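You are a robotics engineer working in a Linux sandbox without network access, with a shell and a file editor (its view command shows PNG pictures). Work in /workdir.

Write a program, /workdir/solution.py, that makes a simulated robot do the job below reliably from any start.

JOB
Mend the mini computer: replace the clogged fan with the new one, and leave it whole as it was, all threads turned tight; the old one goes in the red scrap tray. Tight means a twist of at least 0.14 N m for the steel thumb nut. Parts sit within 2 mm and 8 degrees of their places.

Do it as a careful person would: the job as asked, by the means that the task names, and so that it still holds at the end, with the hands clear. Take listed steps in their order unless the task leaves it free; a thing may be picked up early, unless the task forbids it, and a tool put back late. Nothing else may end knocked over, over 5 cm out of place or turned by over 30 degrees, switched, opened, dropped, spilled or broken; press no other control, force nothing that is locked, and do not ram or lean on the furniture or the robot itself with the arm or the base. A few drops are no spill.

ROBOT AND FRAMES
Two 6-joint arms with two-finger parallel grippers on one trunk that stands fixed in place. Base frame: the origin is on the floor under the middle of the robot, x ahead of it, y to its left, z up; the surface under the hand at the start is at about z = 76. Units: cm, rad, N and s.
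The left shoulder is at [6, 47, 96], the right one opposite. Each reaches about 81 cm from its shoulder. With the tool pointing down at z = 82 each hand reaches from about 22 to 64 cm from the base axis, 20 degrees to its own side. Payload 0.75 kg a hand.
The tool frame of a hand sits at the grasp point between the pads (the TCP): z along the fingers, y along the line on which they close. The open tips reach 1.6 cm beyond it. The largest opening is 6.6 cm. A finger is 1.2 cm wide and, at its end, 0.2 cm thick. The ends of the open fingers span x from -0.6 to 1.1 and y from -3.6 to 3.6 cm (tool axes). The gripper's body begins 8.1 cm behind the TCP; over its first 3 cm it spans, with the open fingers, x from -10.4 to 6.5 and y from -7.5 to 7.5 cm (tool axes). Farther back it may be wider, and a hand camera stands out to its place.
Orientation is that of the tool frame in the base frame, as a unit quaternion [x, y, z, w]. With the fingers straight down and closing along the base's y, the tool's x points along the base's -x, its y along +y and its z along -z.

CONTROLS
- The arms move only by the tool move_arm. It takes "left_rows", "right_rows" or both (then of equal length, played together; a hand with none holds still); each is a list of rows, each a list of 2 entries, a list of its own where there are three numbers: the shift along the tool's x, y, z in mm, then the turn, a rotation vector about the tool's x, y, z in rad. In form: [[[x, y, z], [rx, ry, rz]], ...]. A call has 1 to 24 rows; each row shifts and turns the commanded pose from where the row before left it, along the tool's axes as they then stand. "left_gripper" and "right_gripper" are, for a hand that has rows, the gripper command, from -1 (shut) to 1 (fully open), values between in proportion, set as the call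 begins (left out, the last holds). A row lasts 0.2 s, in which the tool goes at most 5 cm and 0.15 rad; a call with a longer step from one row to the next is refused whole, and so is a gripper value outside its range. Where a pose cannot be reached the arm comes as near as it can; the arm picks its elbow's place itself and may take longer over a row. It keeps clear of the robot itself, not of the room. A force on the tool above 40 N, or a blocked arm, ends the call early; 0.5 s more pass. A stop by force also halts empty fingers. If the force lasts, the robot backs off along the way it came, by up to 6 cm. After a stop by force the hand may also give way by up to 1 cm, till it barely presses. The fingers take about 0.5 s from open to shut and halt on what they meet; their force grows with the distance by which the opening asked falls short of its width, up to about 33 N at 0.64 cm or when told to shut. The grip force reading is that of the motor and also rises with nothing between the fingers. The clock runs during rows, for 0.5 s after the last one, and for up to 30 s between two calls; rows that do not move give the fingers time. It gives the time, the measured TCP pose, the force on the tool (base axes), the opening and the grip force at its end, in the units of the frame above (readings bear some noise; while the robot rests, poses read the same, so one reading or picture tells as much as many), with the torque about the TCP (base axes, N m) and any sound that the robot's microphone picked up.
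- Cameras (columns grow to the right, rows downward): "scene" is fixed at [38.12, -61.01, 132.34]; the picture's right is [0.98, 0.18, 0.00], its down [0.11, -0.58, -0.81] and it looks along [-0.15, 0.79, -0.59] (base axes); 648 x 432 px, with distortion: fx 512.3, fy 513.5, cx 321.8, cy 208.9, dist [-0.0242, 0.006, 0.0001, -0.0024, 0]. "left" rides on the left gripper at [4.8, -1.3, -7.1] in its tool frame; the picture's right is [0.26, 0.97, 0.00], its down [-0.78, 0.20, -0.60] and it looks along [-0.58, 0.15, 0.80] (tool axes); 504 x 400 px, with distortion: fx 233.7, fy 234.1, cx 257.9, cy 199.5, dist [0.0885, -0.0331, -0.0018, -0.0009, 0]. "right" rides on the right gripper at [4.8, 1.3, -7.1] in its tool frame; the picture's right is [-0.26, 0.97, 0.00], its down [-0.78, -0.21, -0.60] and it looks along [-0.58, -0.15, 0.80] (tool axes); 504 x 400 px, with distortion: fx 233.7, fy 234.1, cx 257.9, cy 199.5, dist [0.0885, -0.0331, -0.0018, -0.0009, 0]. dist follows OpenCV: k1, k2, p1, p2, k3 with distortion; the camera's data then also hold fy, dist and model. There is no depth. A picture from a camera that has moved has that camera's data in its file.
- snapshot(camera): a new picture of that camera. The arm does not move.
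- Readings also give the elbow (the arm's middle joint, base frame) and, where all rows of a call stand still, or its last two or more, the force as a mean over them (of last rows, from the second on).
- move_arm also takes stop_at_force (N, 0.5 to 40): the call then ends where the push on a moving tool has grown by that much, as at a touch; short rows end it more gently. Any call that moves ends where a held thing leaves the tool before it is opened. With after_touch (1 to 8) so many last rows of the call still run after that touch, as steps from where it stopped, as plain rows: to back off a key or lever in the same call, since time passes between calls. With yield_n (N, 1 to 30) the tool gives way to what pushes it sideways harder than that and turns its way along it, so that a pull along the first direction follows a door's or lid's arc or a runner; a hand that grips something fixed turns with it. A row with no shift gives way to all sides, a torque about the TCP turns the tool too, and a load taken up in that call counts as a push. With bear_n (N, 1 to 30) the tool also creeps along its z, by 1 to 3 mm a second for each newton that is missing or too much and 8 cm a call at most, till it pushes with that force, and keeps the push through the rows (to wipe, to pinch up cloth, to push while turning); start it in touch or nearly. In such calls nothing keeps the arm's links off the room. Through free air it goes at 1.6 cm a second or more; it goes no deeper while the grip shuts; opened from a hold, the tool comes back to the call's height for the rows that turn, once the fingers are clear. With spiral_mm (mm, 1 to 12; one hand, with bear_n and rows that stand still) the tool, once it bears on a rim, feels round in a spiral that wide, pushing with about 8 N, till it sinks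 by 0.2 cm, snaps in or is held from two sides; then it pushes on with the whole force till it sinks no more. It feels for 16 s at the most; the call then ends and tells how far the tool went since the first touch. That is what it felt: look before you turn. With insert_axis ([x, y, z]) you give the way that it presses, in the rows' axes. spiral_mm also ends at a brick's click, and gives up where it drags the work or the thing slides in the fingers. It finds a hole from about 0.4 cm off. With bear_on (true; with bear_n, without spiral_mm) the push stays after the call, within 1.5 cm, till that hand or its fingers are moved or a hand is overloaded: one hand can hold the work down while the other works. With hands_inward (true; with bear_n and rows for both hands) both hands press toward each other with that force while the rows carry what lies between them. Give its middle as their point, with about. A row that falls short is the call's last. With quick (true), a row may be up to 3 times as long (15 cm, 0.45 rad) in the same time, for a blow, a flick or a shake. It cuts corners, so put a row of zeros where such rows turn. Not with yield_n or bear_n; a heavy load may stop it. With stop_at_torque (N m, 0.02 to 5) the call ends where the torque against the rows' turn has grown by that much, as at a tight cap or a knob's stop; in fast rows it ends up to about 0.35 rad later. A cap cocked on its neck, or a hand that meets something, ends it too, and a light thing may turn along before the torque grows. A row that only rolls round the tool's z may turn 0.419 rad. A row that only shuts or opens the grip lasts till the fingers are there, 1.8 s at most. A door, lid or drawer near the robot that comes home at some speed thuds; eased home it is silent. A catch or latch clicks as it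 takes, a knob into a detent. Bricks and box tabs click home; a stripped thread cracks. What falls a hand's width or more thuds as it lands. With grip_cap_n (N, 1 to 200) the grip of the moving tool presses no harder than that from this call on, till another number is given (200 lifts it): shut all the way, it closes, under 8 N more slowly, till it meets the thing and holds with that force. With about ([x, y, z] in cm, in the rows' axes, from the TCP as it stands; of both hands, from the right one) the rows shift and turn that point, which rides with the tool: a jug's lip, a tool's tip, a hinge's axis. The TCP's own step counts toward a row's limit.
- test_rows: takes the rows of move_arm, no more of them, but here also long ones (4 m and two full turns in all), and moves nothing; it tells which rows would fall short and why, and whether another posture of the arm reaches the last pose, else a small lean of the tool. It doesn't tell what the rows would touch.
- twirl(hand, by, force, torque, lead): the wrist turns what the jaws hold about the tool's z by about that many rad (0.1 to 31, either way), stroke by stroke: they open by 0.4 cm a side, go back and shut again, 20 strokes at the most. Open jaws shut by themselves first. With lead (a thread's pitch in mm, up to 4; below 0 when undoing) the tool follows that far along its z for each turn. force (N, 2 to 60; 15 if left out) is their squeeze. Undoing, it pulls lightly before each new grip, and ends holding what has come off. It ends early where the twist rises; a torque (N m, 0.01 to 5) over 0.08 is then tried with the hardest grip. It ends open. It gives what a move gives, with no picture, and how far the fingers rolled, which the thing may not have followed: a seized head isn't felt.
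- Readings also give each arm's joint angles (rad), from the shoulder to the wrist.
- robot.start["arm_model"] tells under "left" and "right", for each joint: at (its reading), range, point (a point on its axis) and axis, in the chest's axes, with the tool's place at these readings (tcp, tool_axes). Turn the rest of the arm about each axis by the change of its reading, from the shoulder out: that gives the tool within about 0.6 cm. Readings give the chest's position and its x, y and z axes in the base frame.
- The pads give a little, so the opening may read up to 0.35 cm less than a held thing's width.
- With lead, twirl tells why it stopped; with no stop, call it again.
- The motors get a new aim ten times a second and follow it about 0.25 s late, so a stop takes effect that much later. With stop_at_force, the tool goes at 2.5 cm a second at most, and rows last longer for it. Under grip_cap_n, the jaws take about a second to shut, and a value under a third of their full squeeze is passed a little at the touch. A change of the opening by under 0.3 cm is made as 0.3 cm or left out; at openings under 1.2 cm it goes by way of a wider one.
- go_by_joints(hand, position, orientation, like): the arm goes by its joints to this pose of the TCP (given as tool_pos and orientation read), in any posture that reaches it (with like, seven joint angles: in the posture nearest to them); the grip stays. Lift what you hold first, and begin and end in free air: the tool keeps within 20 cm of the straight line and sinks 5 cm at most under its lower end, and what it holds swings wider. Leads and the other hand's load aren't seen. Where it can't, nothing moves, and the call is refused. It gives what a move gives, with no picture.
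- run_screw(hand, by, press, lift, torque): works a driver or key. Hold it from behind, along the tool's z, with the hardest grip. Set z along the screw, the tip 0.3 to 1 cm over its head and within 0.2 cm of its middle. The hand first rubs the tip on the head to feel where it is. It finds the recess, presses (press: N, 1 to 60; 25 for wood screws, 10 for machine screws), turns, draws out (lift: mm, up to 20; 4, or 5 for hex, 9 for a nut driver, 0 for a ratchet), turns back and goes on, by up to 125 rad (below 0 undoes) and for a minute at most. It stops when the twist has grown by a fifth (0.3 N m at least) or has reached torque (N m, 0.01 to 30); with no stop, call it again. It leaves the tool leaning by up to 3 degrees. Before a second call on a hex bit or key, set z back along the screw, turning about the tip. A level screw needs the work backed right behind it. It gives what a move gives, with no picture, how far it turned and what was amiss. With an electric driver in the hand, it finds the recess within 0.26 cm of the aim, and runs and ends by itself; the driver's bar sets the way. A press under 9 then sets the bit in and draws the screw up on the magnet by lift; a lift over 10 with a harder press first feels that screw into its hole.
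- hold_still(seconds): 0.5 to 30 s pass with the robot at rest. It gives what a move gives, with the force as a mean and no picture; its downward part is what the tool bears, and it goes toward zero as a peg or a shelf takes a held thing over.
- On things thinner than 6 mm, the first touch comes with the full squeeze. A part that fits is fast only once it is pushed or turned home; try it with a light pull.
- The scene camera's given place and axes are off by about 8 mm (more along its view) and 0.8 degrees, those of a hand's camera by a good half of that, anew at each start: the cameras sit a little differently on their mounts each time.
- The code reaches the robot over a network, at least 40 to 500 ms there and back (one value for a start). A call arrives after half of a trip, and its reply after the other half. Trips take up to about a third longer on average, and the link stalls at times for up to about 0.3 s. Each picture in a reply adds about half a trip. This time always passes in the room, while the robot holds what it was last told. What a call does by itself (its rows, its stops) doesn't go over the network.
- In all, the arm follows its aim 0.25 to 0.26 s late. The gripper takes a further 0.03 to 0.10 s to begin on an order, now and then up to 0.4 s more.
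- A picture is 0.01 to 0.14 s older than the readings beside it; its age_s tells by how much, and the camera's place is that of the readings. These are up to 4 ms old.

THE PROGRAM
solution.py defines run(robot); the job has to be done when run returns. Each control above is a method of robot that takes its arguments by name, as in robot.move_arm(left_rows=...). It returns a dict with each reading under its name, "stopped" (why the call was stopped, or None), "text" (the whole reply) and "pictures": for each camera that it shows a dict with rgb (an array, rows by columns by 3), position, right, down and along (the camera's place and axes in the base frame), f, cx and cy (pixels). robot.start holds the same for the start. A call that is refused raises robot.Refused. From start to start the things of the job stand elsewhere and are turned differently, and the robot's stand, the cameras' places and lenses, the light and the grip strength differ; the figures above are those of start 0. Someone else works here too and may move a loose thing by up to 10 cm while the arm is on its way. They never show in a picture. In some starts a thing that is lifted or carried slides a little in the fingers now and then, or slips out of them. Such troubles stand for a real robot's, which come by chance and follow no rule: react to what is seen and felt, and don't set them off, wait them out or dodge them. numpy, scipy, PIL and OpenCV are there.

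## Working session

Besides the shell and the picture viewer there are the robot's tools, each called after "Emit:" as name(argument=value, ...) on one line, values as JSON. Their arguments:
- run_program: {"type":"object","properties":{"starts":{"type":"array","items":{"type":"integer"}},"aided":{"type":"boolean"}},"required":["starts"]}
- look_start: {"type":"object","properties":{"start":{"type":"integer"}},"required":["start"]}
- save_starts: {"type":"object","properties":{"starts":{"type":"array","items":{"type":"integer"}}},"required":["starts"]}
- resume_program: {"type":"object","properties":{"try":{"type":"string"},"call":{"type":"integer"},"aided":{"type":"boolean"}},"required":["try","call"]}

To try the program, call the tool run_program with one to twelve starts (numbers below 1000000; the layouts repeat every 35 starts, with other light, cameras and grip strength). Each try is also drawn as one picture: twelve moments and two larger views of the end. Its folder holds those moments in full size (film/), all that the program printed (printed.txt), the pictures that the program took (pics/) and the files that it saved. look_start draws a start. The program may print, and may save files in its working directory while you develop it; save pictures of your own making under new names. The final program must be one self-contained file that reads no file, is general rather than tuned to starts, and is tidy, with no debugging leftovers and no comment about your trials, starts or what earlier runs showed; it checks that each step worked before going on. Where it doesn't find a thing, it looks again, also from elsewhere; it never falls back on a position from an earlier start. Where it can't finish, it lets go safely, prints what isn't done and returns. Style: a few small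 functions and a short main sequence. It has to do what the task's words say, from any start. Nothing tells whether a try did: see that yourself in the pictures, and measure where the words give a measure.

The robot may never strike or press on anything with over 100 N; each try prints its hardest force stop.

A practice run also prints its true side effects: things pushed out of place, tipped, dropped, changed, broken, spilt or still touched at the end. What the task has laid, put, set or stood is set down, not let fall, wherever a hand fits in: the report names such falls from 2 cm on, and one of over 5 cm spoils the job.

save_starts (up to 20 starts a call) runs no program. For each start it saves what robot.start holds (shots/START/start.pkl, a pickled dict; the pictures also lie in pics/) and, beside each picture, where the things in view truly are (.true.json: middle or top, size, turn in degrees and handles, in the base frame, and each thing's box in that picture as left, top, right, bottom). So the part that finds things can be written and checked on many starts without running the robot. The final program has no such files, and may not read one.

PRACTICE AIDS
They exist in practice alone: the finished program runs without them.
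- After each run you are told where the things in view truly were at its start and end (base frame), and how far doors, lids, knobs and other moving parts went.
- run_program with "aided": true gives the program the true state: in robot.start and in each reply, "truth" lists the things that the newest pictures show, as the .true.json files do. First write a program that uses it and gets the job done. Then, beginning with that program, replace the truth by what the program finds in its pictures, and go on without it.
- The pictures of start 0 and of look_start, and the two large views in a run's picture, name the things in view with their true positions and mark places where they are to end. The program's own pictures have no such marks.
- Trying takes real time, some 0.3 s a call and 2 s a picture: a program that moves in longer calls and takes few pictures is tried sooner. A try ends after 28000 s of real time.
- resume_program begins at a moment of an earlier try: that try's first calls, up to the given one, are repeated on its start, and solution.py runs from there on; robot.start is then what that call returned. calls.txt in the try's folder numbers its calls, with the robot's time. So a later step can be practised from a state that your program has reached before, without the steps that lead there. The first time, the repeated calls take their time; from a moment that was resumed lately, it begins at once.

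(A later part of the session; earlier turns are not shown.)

```bash
cd /workdir; cat dev/src/c_picture.py dev/src/d_arm.py
```

```text
# ---------------------------------------------------------------- pictures

class Picture:
    """A picture, scaled so that the wooden top reads about (1, 1, 1), and the matching of edge models in it."""

    def __init__(self, shot):
        self.shot = shot
        rgb = cv2.GaussianBlur(shot["rgb"].astype(np.float32), (0, 0), .7)
        red, green, blue = rgb.reshape(-1, 3).T
        wood = (red > 1.1 * blue) & (red < 1.4 * green) & (green > .97 * blue) & (green > 50)
        self.image = rgb / (np.median(rgb.reshape(-1, 3)[wood], 0) if wood.sum() > 500 else np.float32([170, 150, 130]))
        self.hidden = np.pad(np.zeros(np.subtract(rgb.shape[:2], 6), np.uint8), 3, constant_values=1)
        self.camera = from_axes(shot["position"], shot["right"], shot["down"], shot["along"])

    def project(self, points):
        """Pixels of points that are given in the camera's frame."""
        k1, k2, p1, p2, k3 = map(float, self.shot["dist"])
        depth = np.maximum(points[..., 2], .5)
        x, y = np.clip(points[..., 0] / depth, -1.6, 1.6), np.clip(points[..., 1] / depth, -1.6, 1.6)
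        r = x * x + y * y
        gain = 1 + r * (k1 + r * (k2 + r * k3)) + 2 * (p1 * y + p2 * x)
        return np.stack([self.shot["f"] * (x * gain + p2 * r) + self.shot["cx"],
                         self.shot["fy"] * (y * gain + p1 * r) + self.shot["cy"]], -1)

    @staticmethod
    def read(image, pixels):
        return cv2.remap(image, pixels.astype(np.float32), None, cv2.INTER_LINEAR, borderMode=cv2.BORDER_REPLICATE)

    def cover(self, pixels):
        """Leave out the hull of these pixels."""
        hull = cv2.convexHull(np.round(pixels).astype(np.int32))
        cv2.fillConvexPoly(self.hidden, hull, 1)
        cv2.polylines(self.hidden, [hull], True, 1, 8)

    def hide(self, pose, corners):
        points = apply(inv(self.camera) @ pose, corners)
        if points[:, 2].min() > 2:
            self.cover(self.project(points))

    @staticmethod
    def response(edges, change):
        """How well colour changes (..., edge, rgb) agree with the contrast expected at the edges."""
        weights = edges[:, 6:10].astype(np.float32)
        return np.einsum("...ec,ec->...e", change, weights[:, :3]) + weights[:, 3] * np.abs(change @ np.full(3, 1 / 3, np.float32))

    @staticmethod
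    def faces(edges, eyes):
        """Which edges show to cameras at these points of the model's frame."""
        outward = np.cross(edges[:, 3:6], [0, 0, 1])
        return (eyes @ outward.T - (edges[:, :3] * outward).sum(1)) * edges[:, 10] >= 0

    def contrast(self, edges, places, height, width):
        """For many places at once: how well the colours to both sides of the model's edges suit it."""
        view = inv(self.camera)
        cos, sin, zero = np.cos(places[:, 2]), np.sin(places[:, 2]), 0 * places[:, 2]
        turns = view[:3, :3] @ np.array([[cos, -sin, zero], [sin, cos, zero], [zero, zero, zero + 1]]).transpose(2, 0, 1)
        origins = apply(view, np.c_[places[:, :2], zero + TABLE + height])
        outward = width * np.cross(edges[:, 3:6], [0, 0, 1])
        inner, outer = (self.project(np.float32(points) @ np.float32(turns).transpose(0, 2, 1) + np.float32(origins[:, None]))
                        for points in (edges[:, :3] - outward, edges[:, :3] + outward))
        facing = self.faces(edges, -np.einsum("nij,ni->nj", turns, origins))
        seen = facing & (self.read(self.hidden, inner) + self.read(self.hidden, outer) == 0)
        response = self.response(edges, self.read(self.image, inner) - self.read(self.image, outer))
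        return (seen * response / (np.abs(response) + .12)).sum(1) / np.maximum(seen.sum(1), .6 * facing.sum(1) + 1)

    def scan(self, edges, height, middle, span, keep=4):
        """The likeliest distinct places within span (x, y, yaw) of middle, searched from coarse to fine."""
        radius = norm(edges[:, :2], axis=1).max()
        unit = np.array([1, 1, 1 / radius])
        width = min(.6, radius / 4)
        places = middle + np.array(list(itertools.product(*[width * u * np.arange(-(s // (width * u)), s // (width * u) + 1)
                                                            for s, u in zip(span, unit)])))
        for level in range(3):
            some = edges[::max(1, len(edges) // (50 << level))]
            scores = np.concatenate([self.contrast(some, part, height, width) for part in np.array_split(places, len(places) // 4000 + 1)])
            places, width = places[np.argsort(-scores)], width / 2
            if level < 2:
                around = np.array(list(itertools.product(*[(-1, 0, 1) if s else (0,) for s in span]))) * width * unit
                places = np.unique((places[:150, None] + around).reshape(-1, 3).round(4), axis=0)
        best = []
        while len(places) and len(best) < keep:
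            best.append(places[0])
            places = places[norm((places - places[0]) / unit, axis=1) > .45]
        return best

    def find_edges(self, edges, pose, reach):
        """For each edge of a model at a pose (camera frame): its pixel, its normal, the way to the nearest
        suitable edge in the picture, the weight of that find, and whether the edge is in view."""
        pixels = self.project(apply(pose, edges[:, :3]))
        along = self.project(apply(pose, edges[:, :3] + .01 * edges[:, 3:6])) - pixels
        along /= norm(along, axis=1)[:, None] + 1e-12
        normals = along[:, ::-1] * [-1, 1]
        offsets = np.arange(-reach - 1.5, reach + 1.6, .5)
        profile = sum(self.read(self.image, pixels + k * along + offsets[:, None, None] * normals) for k in (-1, 0, 1)) / 3
        slope = np.maximum(self.response(edges, profile[:-2] - profile[2:]), 0)
        peaks = (slope[1:-1] >= slope[:-2]) & (slope[1:-1] > slope[2:])
        offsets, each = offsets[2:-2], np.arange(len(edges))
        best = np.argmax(peaks * np.sqrt(slope[1:-1]) * np.exp(-.5 * (offsets / (.7 * reach + .5)) ** 2)[:, None], 0)
        before, top, after = (slope[best + k, each] for k in range(3))
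        ways = offsets[best] + .25 * np.clip((before - after) / np.minimum(before - 2 * top + after, -1e-9), -1, 1)
        seen = self.faces(edges, inv(pose)[:3, 3]) & (self.read(self.hidden, pixels[None])[0] == 0)
        return pixels, normals, ways, seen * peaks[best, each] * top ** 2 / (top ** 2 + .02 ** 2), seen

    def fit(self, edges, pose_for, start, reach=5):
        """Fit pose_for(x) to the picture, x being of unit variance beforehand. Gives the score, x and its covariance."""
        x, identity = np.array(start, float), np.eye(len(start))
        for reach in np.geomspace(reach, 1.5, 7):
            pose = pose_for(x)
            pixels, normals, ways, weights, seen = self.find_edges(edges, pose, reach)
            slopes = np.array([((self.project(apply(pose_for(x + 1e-4 * unit), edges[:, :3])) - pixels) * normals).sum(1) * 1e4
                               for unit in identity])
            change = 0 * x
            for _ in range(4):
                trust = weights / (1 + ((ways - change @ slopes) / (.3 * reach)) ** 2) ** 2 / 1.5 ** 2
                information = (slopes * trust) @ slopes.T + identity
                change = np.linalg.solve(information, slopes @ (trust * ways) - x)
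            x += change
        hits = weights @ np.exp(-.5 * ((ways - change @ slopes) / .7) ** 2)
        return hits / max(seen.sum(), .4 * self.faces(edges, inv(pose)[:3, 3]).sum() + 1), x, inv(information)


# ---------------------------------------------------------------- arms

JOINTS = [0, 1, 3, 4, 5, 6]
ENCODER_STEP = 2 * PI / 4096
STIFFNESS = np.array([100, 230, 250, 60, 60, 14.])
BIAS_DOUBT = np.array([.02, .03, .03, .06, .06, .06])
STILL = [[0, 0, 0], [0, 0, 0]]


class Arm:
    """Motion of a soft arm. True angles are readings plus a bias; each joint rests within a band of slack round its aim."""

    def __init__(self, robot, side):
        model, chest = robot.start["arm_model"][side], np.array(robot.start["chest position"])
        self.robot, self.side, self.sign = robot, side, 1 if side == "left" else -1
        self.zero, self.limits, self.axes, self.pivots = (np.array(model[key])[JOINTS] for key in ("at", "range", "axis", "point"))
        self.axes, self.pivots = self.axes / norm(self.axes, axis=1)[:, None], self.pivots + chest
        self.tool, self.shoulder = from_axes(model["tcp"] + chest, *model["tool_axes"]), self.pivots[0, :2]
        self.spin = -np.sign(self.axes[5] @ self.tool[:3, 2])
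        self.bias, self.heard = np.zeros(6), ""
        self.slack = np.array([[0, 3], [-5, 16], [2, 7], [0, 3], [-3, 4], [0, 4]]) / 1000
        self.slack_doubt = np.array([np.diag(pair) ** 2 for pair in [(3, 1), (10, 4), (5, 2), (3, 1), (4, 1.5), (2, 1)]]) / 1e6
        self.note(robot.start)
        self.aim, self.wanted = self.angles.copy(), self.angles.copy()

    def note(self, reply):
        self.heard += str(reply.get("heard", ""))
        if self.side + "_joint angles" in reply:
            self.angles = np.round(np.array(reply[self.side + "_joint angles"])[JOINTS] / ENCODER_STEP) * ENCODER_STEP
            self.opening = reply[self.side + "_grip_width"]
            self.twist = np.dot(reply[self.side + "_wrist_torque"], self.forward(self.angles)[:3, 2])
        return reply

    def chain(self, angles):
        """The tool's pose and the Jacobian."""
        pose, axes, pivots = np.eye(4), [], []
        for axis, pivot, angle in zip(self.axes, self.pivots, angles - self.zero):
            axes.append(pose[:3, :3] @ axis)
            pivots.append(apply(pose, pivot))
            turn = frame(pivot, axis * angle)
            turn[:3, 3] -= turn[:3, :3] @ pivot
            pose = pose @ turn
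        pose = pose @ self.tool
        return pose, np.vstack([np.cross(axes, pose[:3, 3] - pivots).T, np.transpose(axes)])

    def forward(self, angles):
        return self.chain(angles)[0]

    @property
    def pose(self):
        return self.forward(self.angles + self.bias)

    def solve(self, goal, seed=None, bend=.25, roll=3.0):
        """Angles that give a pose, with the elbow and the wrist well bent; None if there are none."""
        if norm(apply(goal, [0, 0, -20]) - self.pivots[1]) > 60.6 * np.cos(bend / 2):
            return None
        angles = self.zero.copy() if seed is None else seed.copy()
        for _ in range(50):
            pose, jacobian = self.chain(angles)
            change = np.linalg.solve(jacobian, np.r_[goal[:3, 3] - pose[:3, 3], turn_of(goal @ inv(pose))])
            angles += change * min(1, .4 / (np.abs(change).max() + 1e-12))
            if np.abs(change).max() < 1e-5:
                angles[5] = wrap(angles[5] - self.bias[5]) + self.bias[5]
                read = angles - self.bias
                inside = np.all((read > self.limits[:, 0] + .04) & (read < self.limits[:, 1] - .04))
                return angles if inside and min(read[2], read[4]) > .8 * bend and abs(read[5]) < roll else None
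        return None

    def reaches(self, *poses):
        """Whether the arm has these poses with room to spare and its wrist clear of the trunk."""
        return all(norm(apply(pose, [0, 0, -20])[:2]) > 23 and self.solve(pose, bend=.5, roll=2.75) is not None for pose in poses)

    def route(self, goal, step=2.5):
        """Joint readings along the straight way to a pose."""
        start = self.angles + self.bias
        end = self.solve(goal, start)
        if end is None:
            raise Trouble("a pose is out of reach")
        first, last = self.forward(start), self.forward(np.r_[end[:5], start[5]])
        count = int(max(*gap(first, last) / [step, .12], abs(end[5] - start[5]) / .13)) + 1
        angles, route = start, []
        for share in np.arange(1, count + 1) / count:
            angles = self.solve(between(first, last, share) @ frame(turn=[0, 0, self.spin * share * (start[5] - end[5])]), angles, .1)
            if angles is None:
                raise Trouble("the way is out of reach")
            route.append(angles - self.bias)
        return route

    def rows(self, aims):
        poses, rows = [self.forward(aim) for aim in [self.aim, *aims]], []
        for start, end in zip(poses, poses[1:]):
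            count = int(max(gap(start, end) / [4.5, .14])) + 1
            parts = [between(start, end, i / count) for i in range(count + 1)]
            rows += [[(10 * step[:3, 3]).tolist(), turn_of(step).tolist()] for step in (inv(a) @ b for a, b in zip(parts, parts[1:]))]
        return rows

    def send(self, rows, aim, **options):
        """Play rows that end at this aim. Tells whether a stop on torque came; any other stop is trouble."""
        self.aim = aim.copy()
        for first in range(0, len(rows), 24):
            reply = self.note(self.robot.move_arm(**{self.side + "_rows": rows[first:first + 24]}, **options))
            if reply["stopped"]:
                self.aim, self.wanted = self.angles.copy(), self.angles.copy()
                self.slack_doubt[:, 0, 0] += .004 ** 2
                if "stop_at_torque" in options and "torque" in reply["stopped"]:
                    return True
                raise Trouble(reply["stopped"])
        return False

    def go(self, goal, step=2.5, touching=False):
        """Move straight, leading each joint by its slack, and learn the slack from where the joints come to rest."""
        start, self.wanted = self.angles, self.angles.copy()
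        lead, way, aims = self.aim - start, np.zeros(6), []
        for angles in self.route(goal, step):
            moving = np.abs(angles - self.wanted) > .0009
            way[moving], self.wanted[moving] = np.sign(angles - self.wanted)[moving], angles[moving]
            lead = np.where(way, self.slack[:, 0] + way * self.slack[:, 1], lead)
            aims.append(self.wanted + lead)
        aims += [aims[-1], aims[-1], self.wanted + self.slack[:, 0]]
        self.send(self.rows(aims), aims[-1])
        travel = np.abs(self.angles - start)[:5].max()
        self.slack_doubt += np.diag([.0003 + .01 * travel, .0001 + .003 * travel]) ** 2
        for joint in [] if touching else np.flatnonzero(way * (self.angles - start) > .002):
            edge, doubt = np.array([1, way[joint]]), self.slack_doubt[joint]
            gain = doubt @ edge / (edge @ doubt @ edge + .002 ** 2)
            self.slack[joint] += gain * (aims[-2][joint] - self.angles[joint] - edge @ self.slack[joint])
            self.slack[joint, 1] = max(self.slack[joint, 1], .002)
            self.slack_doubt[joint] -= np.outer(gain, edge @ doubt)

    def settle(self, goal, within=.15, step=2.5):
        for _ in range(3):
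            self.go(goal, step)
            if gap(self.pose, goal)[0] < within:
                return

    def press(self, force):
        """Bear down with about this force (N) at the pose last asked for."""
        aim = self.wanted + self.slack[:, 0] - self.chain(self.wanted)[1][2] * force / 100 / STIFFNESS
        self.send(self.rows([aim, aim]), aim)

    def relax(self):
        self.wanted = self.angles.copy()
        self.press(0)

    def roll(self, by, **options):
        """Turn the wrist alone; counterclockwise from above is positive."""
        count, change = int(abs(by) / .41) + 1, np.r_[np.zeros(5), self.spin * by]
        self.wanted = self.wanted + change
        return self.send([[[0, 0, 0], [0, 0, -by / count]]] * count + [STILL], self.aim + change, **options)

    def roll_to(self, angle):
        self.roll(angle - self.spin * self.wanted[5])

    def roll_for(self, goal):
        """The roll that gives the tool a pose's heading."""
        angles = self.solve(goal)
        return np.inf if angles is None else self.spin * (angles[5] - self.bias[5] - self.wanted[5])

    def grip(self, opening):
        self.send([STILL], self.aim, **{self.side + "_gripper": float(np.clip(opening / 3.3 - 1, -1, 1))})

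    def spheres(self, pose, opening):
        """Middles and radii of balls that cover the hand; the first four are the fingers."""
        balls = [(.4, s * (opening / 2 + out), z, r) for s in (-1, 1) for out, z, r in ((.4, -.3, .9), (1.1, -3.5, 1.7))]
        balls += [(0, y, -10, 3) for y in (-5, 0, 5)] + [(0, 0, z, 3.5) for z in (-14, -19)]
        balls = np.array(balls + [(-8.2, 0, -10.2, 2.9), (5.3, -1.3 * self.sign, -8, 1.8)])
        return apply(pose, balls[:, :3]), balls[:, 3]
```

```bash
cd /workdir; cat dev/src/e_hand.py dev/src/f_table.py
```

```text
class Hand(Arm):
    """An arm with its camera, and what it holds."""

    def __init__(self, robot, side):
        super().__init__(robot, side)
        s = self.sign
        self.mount = from_axes([4.8, -1.27 * s, -7.06], [.2562 * s, .9666, 0], [-.7758, .2055 * s, -.5966], [-.5767, .1532 * s, .8025])
        self.bias_doubt, self.looked_at = np.diag(BIAS_DOUBT ** 2), self.angles
        self.load, self.in_hand, self.calibrated = None, None, False

    def snapshot(self):
        """A picture that belongs to the last readings: it is taken again if the arm has crept since."""
        for _ in range(4):
            shot = self.note(self.robot.snapshot(camera=self.side))["pictures"][self.side]
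            if norm(apply(self.forward(self.angles), [4.8, -1.27 * self.sign, -7.06]) - shot["position"]) < .25:
                break
            self.note(self.robot.hold_still(seconds=.5))
        picture = Picture(shot)
        picture.camera = self.pose @ self.mount
        return picture

    def calibrate(self):
        """Find how the camera sits on the hand, from the outline of the fingers."""
        mount, doubt = self.mount, np.diag([.25, .25, .45, .005, .005, .005])
        for opening, guesses, reach in ((6.6, (-2.4, -.8, .8, 2.4), 12), (2.2, (0,), 5)):
            self.grip(opening)
            picture, edges = self.snapshot(), finger_edges(self.opening)
            score, x, left = max((picture.fit(edges, lambda x: inv(mount @ frame(*np.split(doubt @ x, 2))), [a, b, 0, 0, 0, 0], reach)
                                  for a in guesses for b in guesses), key=lambda fit: fit[0])
            if score < .75:
                return
            mount, doubt = mount @ frame(*np.split(doubt @ x, 2)), doubt @ np.linalg.cholesky(left)
        self.mount, self.calibrated = mount, True

    def view(self, hide_load=True):
        picture = self.snapshot()
        picture.hidden[300:] = 1
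        for sign in (-1, 1):
            pixels = picture.project(apply(inv(self.mount), finger_outline(self.opening, sign, 5.5, 0)))
            picture.cover(np.vstack([pixels, pixels[0] + [300 * sign, 0], pixels[0] + [300 * sign, 500], pixels[-1] + [0, 300]]))
        if self.load and hide_load:
            picture.hide(self.pose @ self.in_hand, self.load.corners())
        return picture

    def look(self, thing, span=0, others=()):
        """Find a thing at its place or within span of it. That corrects its place and the joints' bias. Tells whether it was seen."""
        picture = self.view()
        guesses = picture.scan(thing.edges, thing.height, thing.place, (1.3, 1.3, min(.2, thing.period)), 3)
        if span:
            for other in others:
                picture.hide(other.pose, other.corners() * [.7, .7, 1])
            guesses += picture.scan(thing.edges, thing.height, thing.place, (span, span, thing.period / 2))
        travel = (np.abs(self.angles - self.looked_at) * [1, 1, 1, 1, 1, .05]).max()
        doubt = np.diag([0.] * 6 + [1, 1, .01 if thing.period else 1e-8])
        doubt[:6, :6] = self.bias_doubt + np.eye(6) * (.003 + .02 * travel) ** 2
        spread, fits = np.linalg.cholesky(doubt), []
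        for place, reach in itertools.product([thing.place, *guesses], (4, 9)):
            def state(x, place=place):
                return np.split(np.r_[self.bias, place] + spread @ x, [6])

            def pose_for(x):
                bias, place = state(x)
                return inv(self.forward(self.angles + bias) @ self.mount) @ on_table(place, thing.height)

            score, x, left = picture.fit(thing.edges, pose_for, np.zeros(9), reach)
            fits.append((score - .004 * x @ x - .03 * (norm(place - thing.place) > 3), *state(x), left))
        score, bias, place, left = max(fits, key=lambda fit: fit[0])
        if score > .45:
            self.bias, thing.place, self.looked_at = bias, place, self.angles
            self.bias_doubt = (spread @ left @ spread.T)[:6, :6]
        return score > .45

    def check_load(self):
        """Measure how the held thing sits in the fingers. Gives its pose."""
        picture, pose, fits = self.view(hide_load=False), self.pose @ self.in_hand, []
        if abs(self.opening - self.load.size[1] + .12) > .45:
            raise Trouble(f"the {self.load.name} is not in the hand")
        spread = np.array([.25, .05, .15, .01, .08, .015])
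        guesses = picture.scan(self.load.edges, pose[2, 3] - TABLE, place_of(pose), (.7, .7, 0), 2)
        for place in [place_of(pose), *guesses]:
            middle = self.in_hand[:3, 3] + self.pose[:3, :3].T @ np.r_[place[:2] - pose[:2, 3], 0]

            def in_hand(x, middle=middle):
                return frame(middle + (spread * x)[:3], (spread * x)[3:]) @ frame(turn=turn_of(self.in_hand))

            score, x, _ = picture.fit(self.load.edges, lambda x: inv(self.mount) @ in_hand(x), np.zeros(6), 4)
            fits.append((score - .004 * x @ x - .3 * abs(in_hand(x)[1, 3]), in_hand(x)))
        score, best = max(fits, key=lambda fit: fit[0])
        if score > .35:
            self.in_hand = best
        return self.pose @ self.in_hand

    def left_behind(self, case, point, rise):
        """Whether a point of the case has stayed down while the hand rose from it."""
        picture, spread, fits = self.view(), np.array([.3, .3, .3, .05, .05, .04]), []
        for hung in (frame(), frame([0, 0, rise]), frame([0, 0, .56 * rise], [0, -rise * point[0] / 52, 0])):
            def pose(x, hung=hung):
                return case.pose @ hung @ frame(*np.split(spread * x, 2))

            score, x, _ = picture.fit(case.edges, lambda x: inv(picture.camera) @ pose(x), np.zeros(6), 6)
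            fits.append((score - .004 * x @ x, apply(pose(x), point)[2] - TABLE - point[2]))
        score, risen = max(fits)
        return score > .4 and risen < rise / 2


class Top:
    """A map of where the table top is bare."""

    CELL, CORNER = .25, np.array([18, -48])

    def __init__(self):
        self.cells = np.dstack([*(np.indices((220, 384)) * self.CELL + self.CORNER[:, None, None]), np.full((220, 384), TABLE)])
        self.bare = np.zeros((220, 384), bool)

    def survey(self, picture, reach):
        """Enter what a picture shows within reach of its camera."""
        points = apply(inv(picture.camera), self.cells)
        pixels = picture.project(points)
        red, _, blue = picture.image.transpose(2, 0, 1)
        level = picture.image.mean(2) + .01
        step = cv2.morphologyEx(np.log(level), cv2.MORPH_GRADIENT, np.ones((3, 3)))
        wooden = (blue < 1.12 * level) & (red < 1.2 * level) | (picture.shot["rgb"][..., 0] > 245)
        plain = (wooden & (level > .22) & (step < .14)).astype(np.uint8)
        plain = picture.read(cv2.erode(plain, np.ones((3, 3))), pixels) > 0
        seen = (picture.read(picture.hidden, pixels) == 0) & (points[..., 2] > 1) & (norm(points, axis=2) < reach)
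        seen = cv2.erode(seen.astype(np.uint8), np.ones((3, 3))) > 0
        self.bare[seen] = plain[seen]

    def distance(self, thing):
        return thing.distance(self.cells + [0, 0, thing.height])

    def clear(self, thing):
        self.bare |= self.distance(thing) < 1.2

    def room(self, points, things, lifted):
        """How far points are from anything or the top's edge, counting these things in and the lifted one out."""
        bare = self.bare | (lifted.place is not None and self.distance(lifted) < 1.2)
        beside = np.zeros_like(bare)
        for thing in things:
            bare &= self.distance(thing) > .1
            beside |= self.distance(thing) < 4
        parts = cv2.connectedComponents(np.pad(bare[1:-1, 1:-1], 1).astype(np.uint8), connectivity=4)[1]
        top = parts == np.bincount(parts[beside & (parts > 0)], minlength=2)[1:].argmax() + 1
        room = cv2.distanceTransform(top.astype(np.uint8), cv2.DIST_L2, 5) * self.CELL
        return Picture.read(room, (points[..., 1::-1] - self.CORNER[::-1]) / self.CELL)
```

```bash
cd /workdir; cat dev/src/g_bench.py
```

```text
# ---------------------------------------------------------------- finding and moving things

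class Bench:
    """The hands, the things and the ways to find, take and put them. A part that is on the case or in a hand has no place."""

    def __init__(self, robot):
        self.robot, self.top = robot, Top()
        self.hands = [Hand(robot, side) for side in ("left", "right")]
        tilts = (0, .25, -.25, .5, -.5)
        self.case = Thing("case", SHUT_CASE, (12.2, 5.8, 4.6), PI, 1.2, tilts)
        self.lid = Thing("lid", LID, (12.2, 5.8, .8), PI, .3)
        self.nuts = [Thing("nut", NUT, (2.1, 2.1, 1.3), 0, along=.15) for _ in range(2)]
        self.old_fan = Thing("old fan", OLD_FAN, (4, 4, 1), PI / 2, tilts=tilts)
        self.new_fan = Thing("new fan", NEW_FAN, (4, 4, 1), PI / 2, tilts=tilts)
        self.tray = Thing("tray", TRAY, (8.5, 10, 2.2), PI)
        self.worker, self.home = None, None

    def others(self, *but):
        things = [self.case, self.lid, *self.nuts, self.old_fan, self.new_fan, self.tray]
        return [thing for thing in things if thing.place is not None and thing not in but]

    def other_hand(self, hand):
        return self.hands[hand is self.hands[0]]

    def nearest_hand(self, thing):
        return min(self.hands, key=lambda hand: norm(thing.place[:2] - hand.shoulder))

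    def travel(self, hand, goal):
        """Go to a pose: straight if it is all but above or below, else up, across and down."""
        start = hand.pose
        if norm((goal - start)[:2, 3]) > .8 or gap(start, goal)[1] > .2:
            lowest = [[0, 0, 1.6]] if hand.load is None else apply(hand.in_hand, hand.load.corners())
            way = np.linspace(start[:3, 3], goal[:3, 3], 20) * [1, 1, 0] + [0, 0, TABLE]
            near_case = self.case.place is not None and self.case.distance(way).min() < 8
            floor = TABLE + (1 if hand.load is self.case else 6 if near_case else 3.5)
            for pose in (start, goal):
                rise = floor - apply(pose, lowest)[:, 2].min()
                if rise > .2:
                    hand.settle(raised(pose, rise), .4)
        hand.go(goal, 2.5 if gap(hand.pose, goal)[0] > 5 else .7)

    def rest(self, hand):
        goal = on_table((25, 33 * hand.sign, 0), 18) @ grasp(0, 0)
        if gap(hand.pose, goal)[0] > 4:
            self.travel(hand, goal)

    def use(self, hand):
        self.rest(self.other_hand(hand))
        return hand

    def overlook(self, hand, place, height):
        """Take the hand to three views of a place, one after another."""
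        way = place[:2] - hand.shoulder
        middle = hand.shoulder + way * min(1, 51 / norm(way))
        for turn in (0, 2.1, -2.1):
            yaw = np.arctan2(way[1], way[0]) + turn
            self.travel(hand, on_table((*middle, yaw), height) @ grasp(0, 0) @ frame([3, 0, 0]))
            yield

    def spot(self, thing, picture):
        """Search the whole top for a thing in a picture of the scene camera."""
        spread = np.array([1, 1, 1.5, .02, .02, .1])
        for other in self.others(thing):
            picture.hide(other.pose, other.corners() * [.6, .6, 1])
        middle = np.array([43, 0, 0 if thing.place is None else thing.place[2]])
        score, place = max(((picture.fit(thing.edges, lambda x: inv(picture.camera) @ on_table(place) @ frame(*np.split(spread * x, 2)),
                                         np.zeros(6), 3)[0] + picture.contrast(thing.edges, place[None], 0, .2)[0], place)
                            for place in picture.scan(thing.edges, 0, middle, (24, 40, thing.period / 2))), key=lambda fit: fit[0])
        if score > .8:
            thing.place, thing.height = place, 0.0
        return score > .8

    def scene(self):
        for hand in self.hands:
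            self.rest(hand)
        return Picture(self.robot.snapshot(camera="scene")["pictures"]["scene"])

    def find(self, hand, thing):
        """See a thing from where the hand is, else from higher up and other sides, else with the scene camera."""
        if hand.look(thing, 12, self.others(thing)):
            return
        for _ in self.overlook(hand, thing.place, 14):
            if hand.look(thing, 16, self.others(thing)):
                return
        self.spot(thing, self.scene())
        raise Trouble(f"the {thing.name} is not where it was")

    def align(self, hand, thing, pose, within=.12):
        """Bring the tool to a pose given in a thing's frame, looking at the thing after each move."""
        for _ in range(5):
            self.travel(hand, thing.pose @ pose)
            if not hand.look(thing):
                raise Trouble(f"the {thing.name} is out of sight")
            miss = (thing.pose @ pose - hand.pose)[:3, 3]
            if norm(miss * [1, 1, .5]) < within:
                return

    def approach(self, hand, thing, pose, above, higher=4):
        """Come over a thing, find it and stop a little above a pose given in its frame."""
        self.travel(hand, raised(thing.pose @ pose, above + higher))
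        self.find(hand, thing)
        self.align(hand, thing, raised(pose, above), .2)

    def clearance(self, hand, pose, opening, *but):
        """The least gap between the hand and the things, or what may lie low on the table."""
        middles, radii = hand.spheres(pose, opening)
        return min([(middles[4:, 2] - radii[4:]).min() - TABLE - 2.4] + [(thing.distance(middles) - radii).min() for thing in self.others(*but)])

    def effort(self, hand, pose, thing, *but):
        """How awkward it is to hold a thing at a pose: tilted, cramped, or with the hand's bulk toward the back of the desk."""
        clearance = self.clearance(hand, pose, thing.size[1] + 1, thing, *but)
        if clearance < .3 or not hand.reaches(pose, raised(pose, 6)):
            return np.inf
        return 6 * norm(pose[:2, 2]) + 4 * max(0, 1.5 - clearance) - pose[0, 0]

    def room(self, thing, places):
        """How much more room than it needs a thing has at each place, with the fingers at its sides."""
        half = thing.size[:2] / 2
        spots = [complex(x, y) for x, y in itertools.product(*(np.linspace(-h, h, int(1.4 * h) + 2) for h in half))]
        spots = np.r_[spots, (half[1] + 1) * 1j ** np.arange(4)][:, None] * np.exp(1j * places[:, 2]) + places[:, :2] @ [1, 1j]
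        return self.top.room(np.dstack([spots.real, spots.imag]), self.others(thing), thing).min(0) - .8

    def free_places(self, thing, cost):
        """The places where a thing has room, and their costs, which favour the roomy ones."""
        places = np.array(list(itertools.product(range(28, 58), range(-36, 37), np.arange(12) * PI / 6)), float)
        room = self.room(thing, places)
        return places[room > 0], (cost(places) - 3 * np.minimum(room, 2.5))[room > 0]

    def best_place(self, hand, thing, hold, places, costs, height=0.0):
        """The least cost, and its place, among the places that a hand reaches with a given hold on a thing."""
        wrist = apply(hold, [0, 0, -20])
        cos, sin = np.cos(places[:, 2]), np.sin(places[:, 2])
        radii = norm(places[:, :2] + np.c_[cos * wrist[0] - sin * wrist[1], sin * wrist[0] + cos * wrist[1]] - hand.shoulder, axis=1)
        best = np.inf, None
        for i in [i for i in np.argsort(costs) if 30 < radii[i] < 57.5][:60]:
            if costs[i] - 1 < best[0]:
                effort = self.effort(hand, on_table(places[i], height) @ hold, thing, *[self.tray] * (height > 0))
                best = min(best, (costs[i] + effort, places[i]), key=lambda option: option[0])
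        return best

    def choose(self, thing, cost):
        """The hand and the grasp for taking a thing; cost(hand, grasp) tells what comes of each."""
        options = [(effort + cost(hand, hold), hand, hold) for hand in self.hands for hold in thing.grasps
                   for effort in [self.effort(hand, thing.pose @ hold, thing)] if effort < np.inf]
        total, hand, hold = min(options, key=lambda option: option[0], default=(np.inf, None, None))
        return (hand, hold) if total < np.inf else (None, None)

    def close_on(self, hand, thing, pose):
        """Shut the fingers on a thing that is at a pose."""
        hand.grip(0)
        if abs(hand.opening - thing.size[1] + .12) > .35:
            raise Trouble(f"the fingers missed the {thing.name}")
        hand.in_hand = inv(hand.pose) @ pose
        hand.in_hand[1, 3] = 0
        if thing.place is not None:
            self.top.clear(thing)
        hand.load, thing.place = thing, None

    def take(self, hand, thing, hold):
        self.use(hand).grip(thing.size[1] + 1.5)
        self.approach(hand, thing, hold, thing.size[2] + .6 - apply(hold, [0, 0, 1.6])[2])
        self.align(hand, thing, hold, .17)
        self.close_on(hand, thing, thing.pose)

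    def release(self, hand, rise):
        thing, hand.load = hand.load, None
        hand.relax()
        hand.grip(thing.size[1] + .8)
        hand.settle(raised(hand.pose, rise), .5, 1)

    def set_down(self, hand, place, height=0.0):
        thing = hand.load
        hand.check_load()
        self.travel(hand, on_table(place, height + .6) @ inv(hand.in_hand))
        hand.go(on_table(place, height - .25) @ inv(hand.in_hand), .3, touching=True)
        thing.place, thing.height = place_of(hand.pose @ hand.in_hand), height
        self.release(hand, thing.size[2] + 2.5)
        if not hand.look(thing):
            raise Trouble(f"the {thing.name} is not where it was put")

    def park(self, hand, cost):
        """Set the held thing down at the free place that costs least, after a look that it is still free."""
        thing = hand.load
        for _ in range(4):
            _, place = self.best_place(hand, thing, inv(hand.in_hand), *self.free_places(thing, cost))
            if place is None:
                break
            self.travel(hand, on_table(place, 3.6) @ inv(hand.in_hand))
            self.top.survey(hand.view(), 24)
            if self.room(thing, place[None])[0] > -.4:
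                return self.set_down(hand, place)
        raise Trouble(f"there is no room for the {thing.name}")

    def put_aside(self, hand):
        self.park(hand, lambda places: norm(places[:, :2] - self.case.place[:2], axis=1) + .6 * norm(places[:, :2] - hand.shoulder, axis=1))

    def pass_on(self, thing, receiver):
        """Move a thing nearer to a hand's shoulder, with the hand that holds it or else the one best fit for it."""
        origin = self.case.place if thing.place is None else thing.place

        def cost(places):
            return 3 * np.maximum(norm(places[:, :2] - receiver.shoulder, axis=1) - 54, 0) + .3 * norm(places[:, :2] - origin[:2], axis=1)

        hand = next((hand for hand in self.hands if hand.load is thing), None)
        if hand is None:
            places, costs = self.free_places(thing, cost)
            hand, hold = self.choose(thing, lambda hand, hold: self.best_place(hand, thing, hold, places, costs)[0])
            if hand is None:
                raise Trouble(f"the {thing.name} is out of reach")
            self.take(hand, thing, hold)
        self.park(hand, cost)
```

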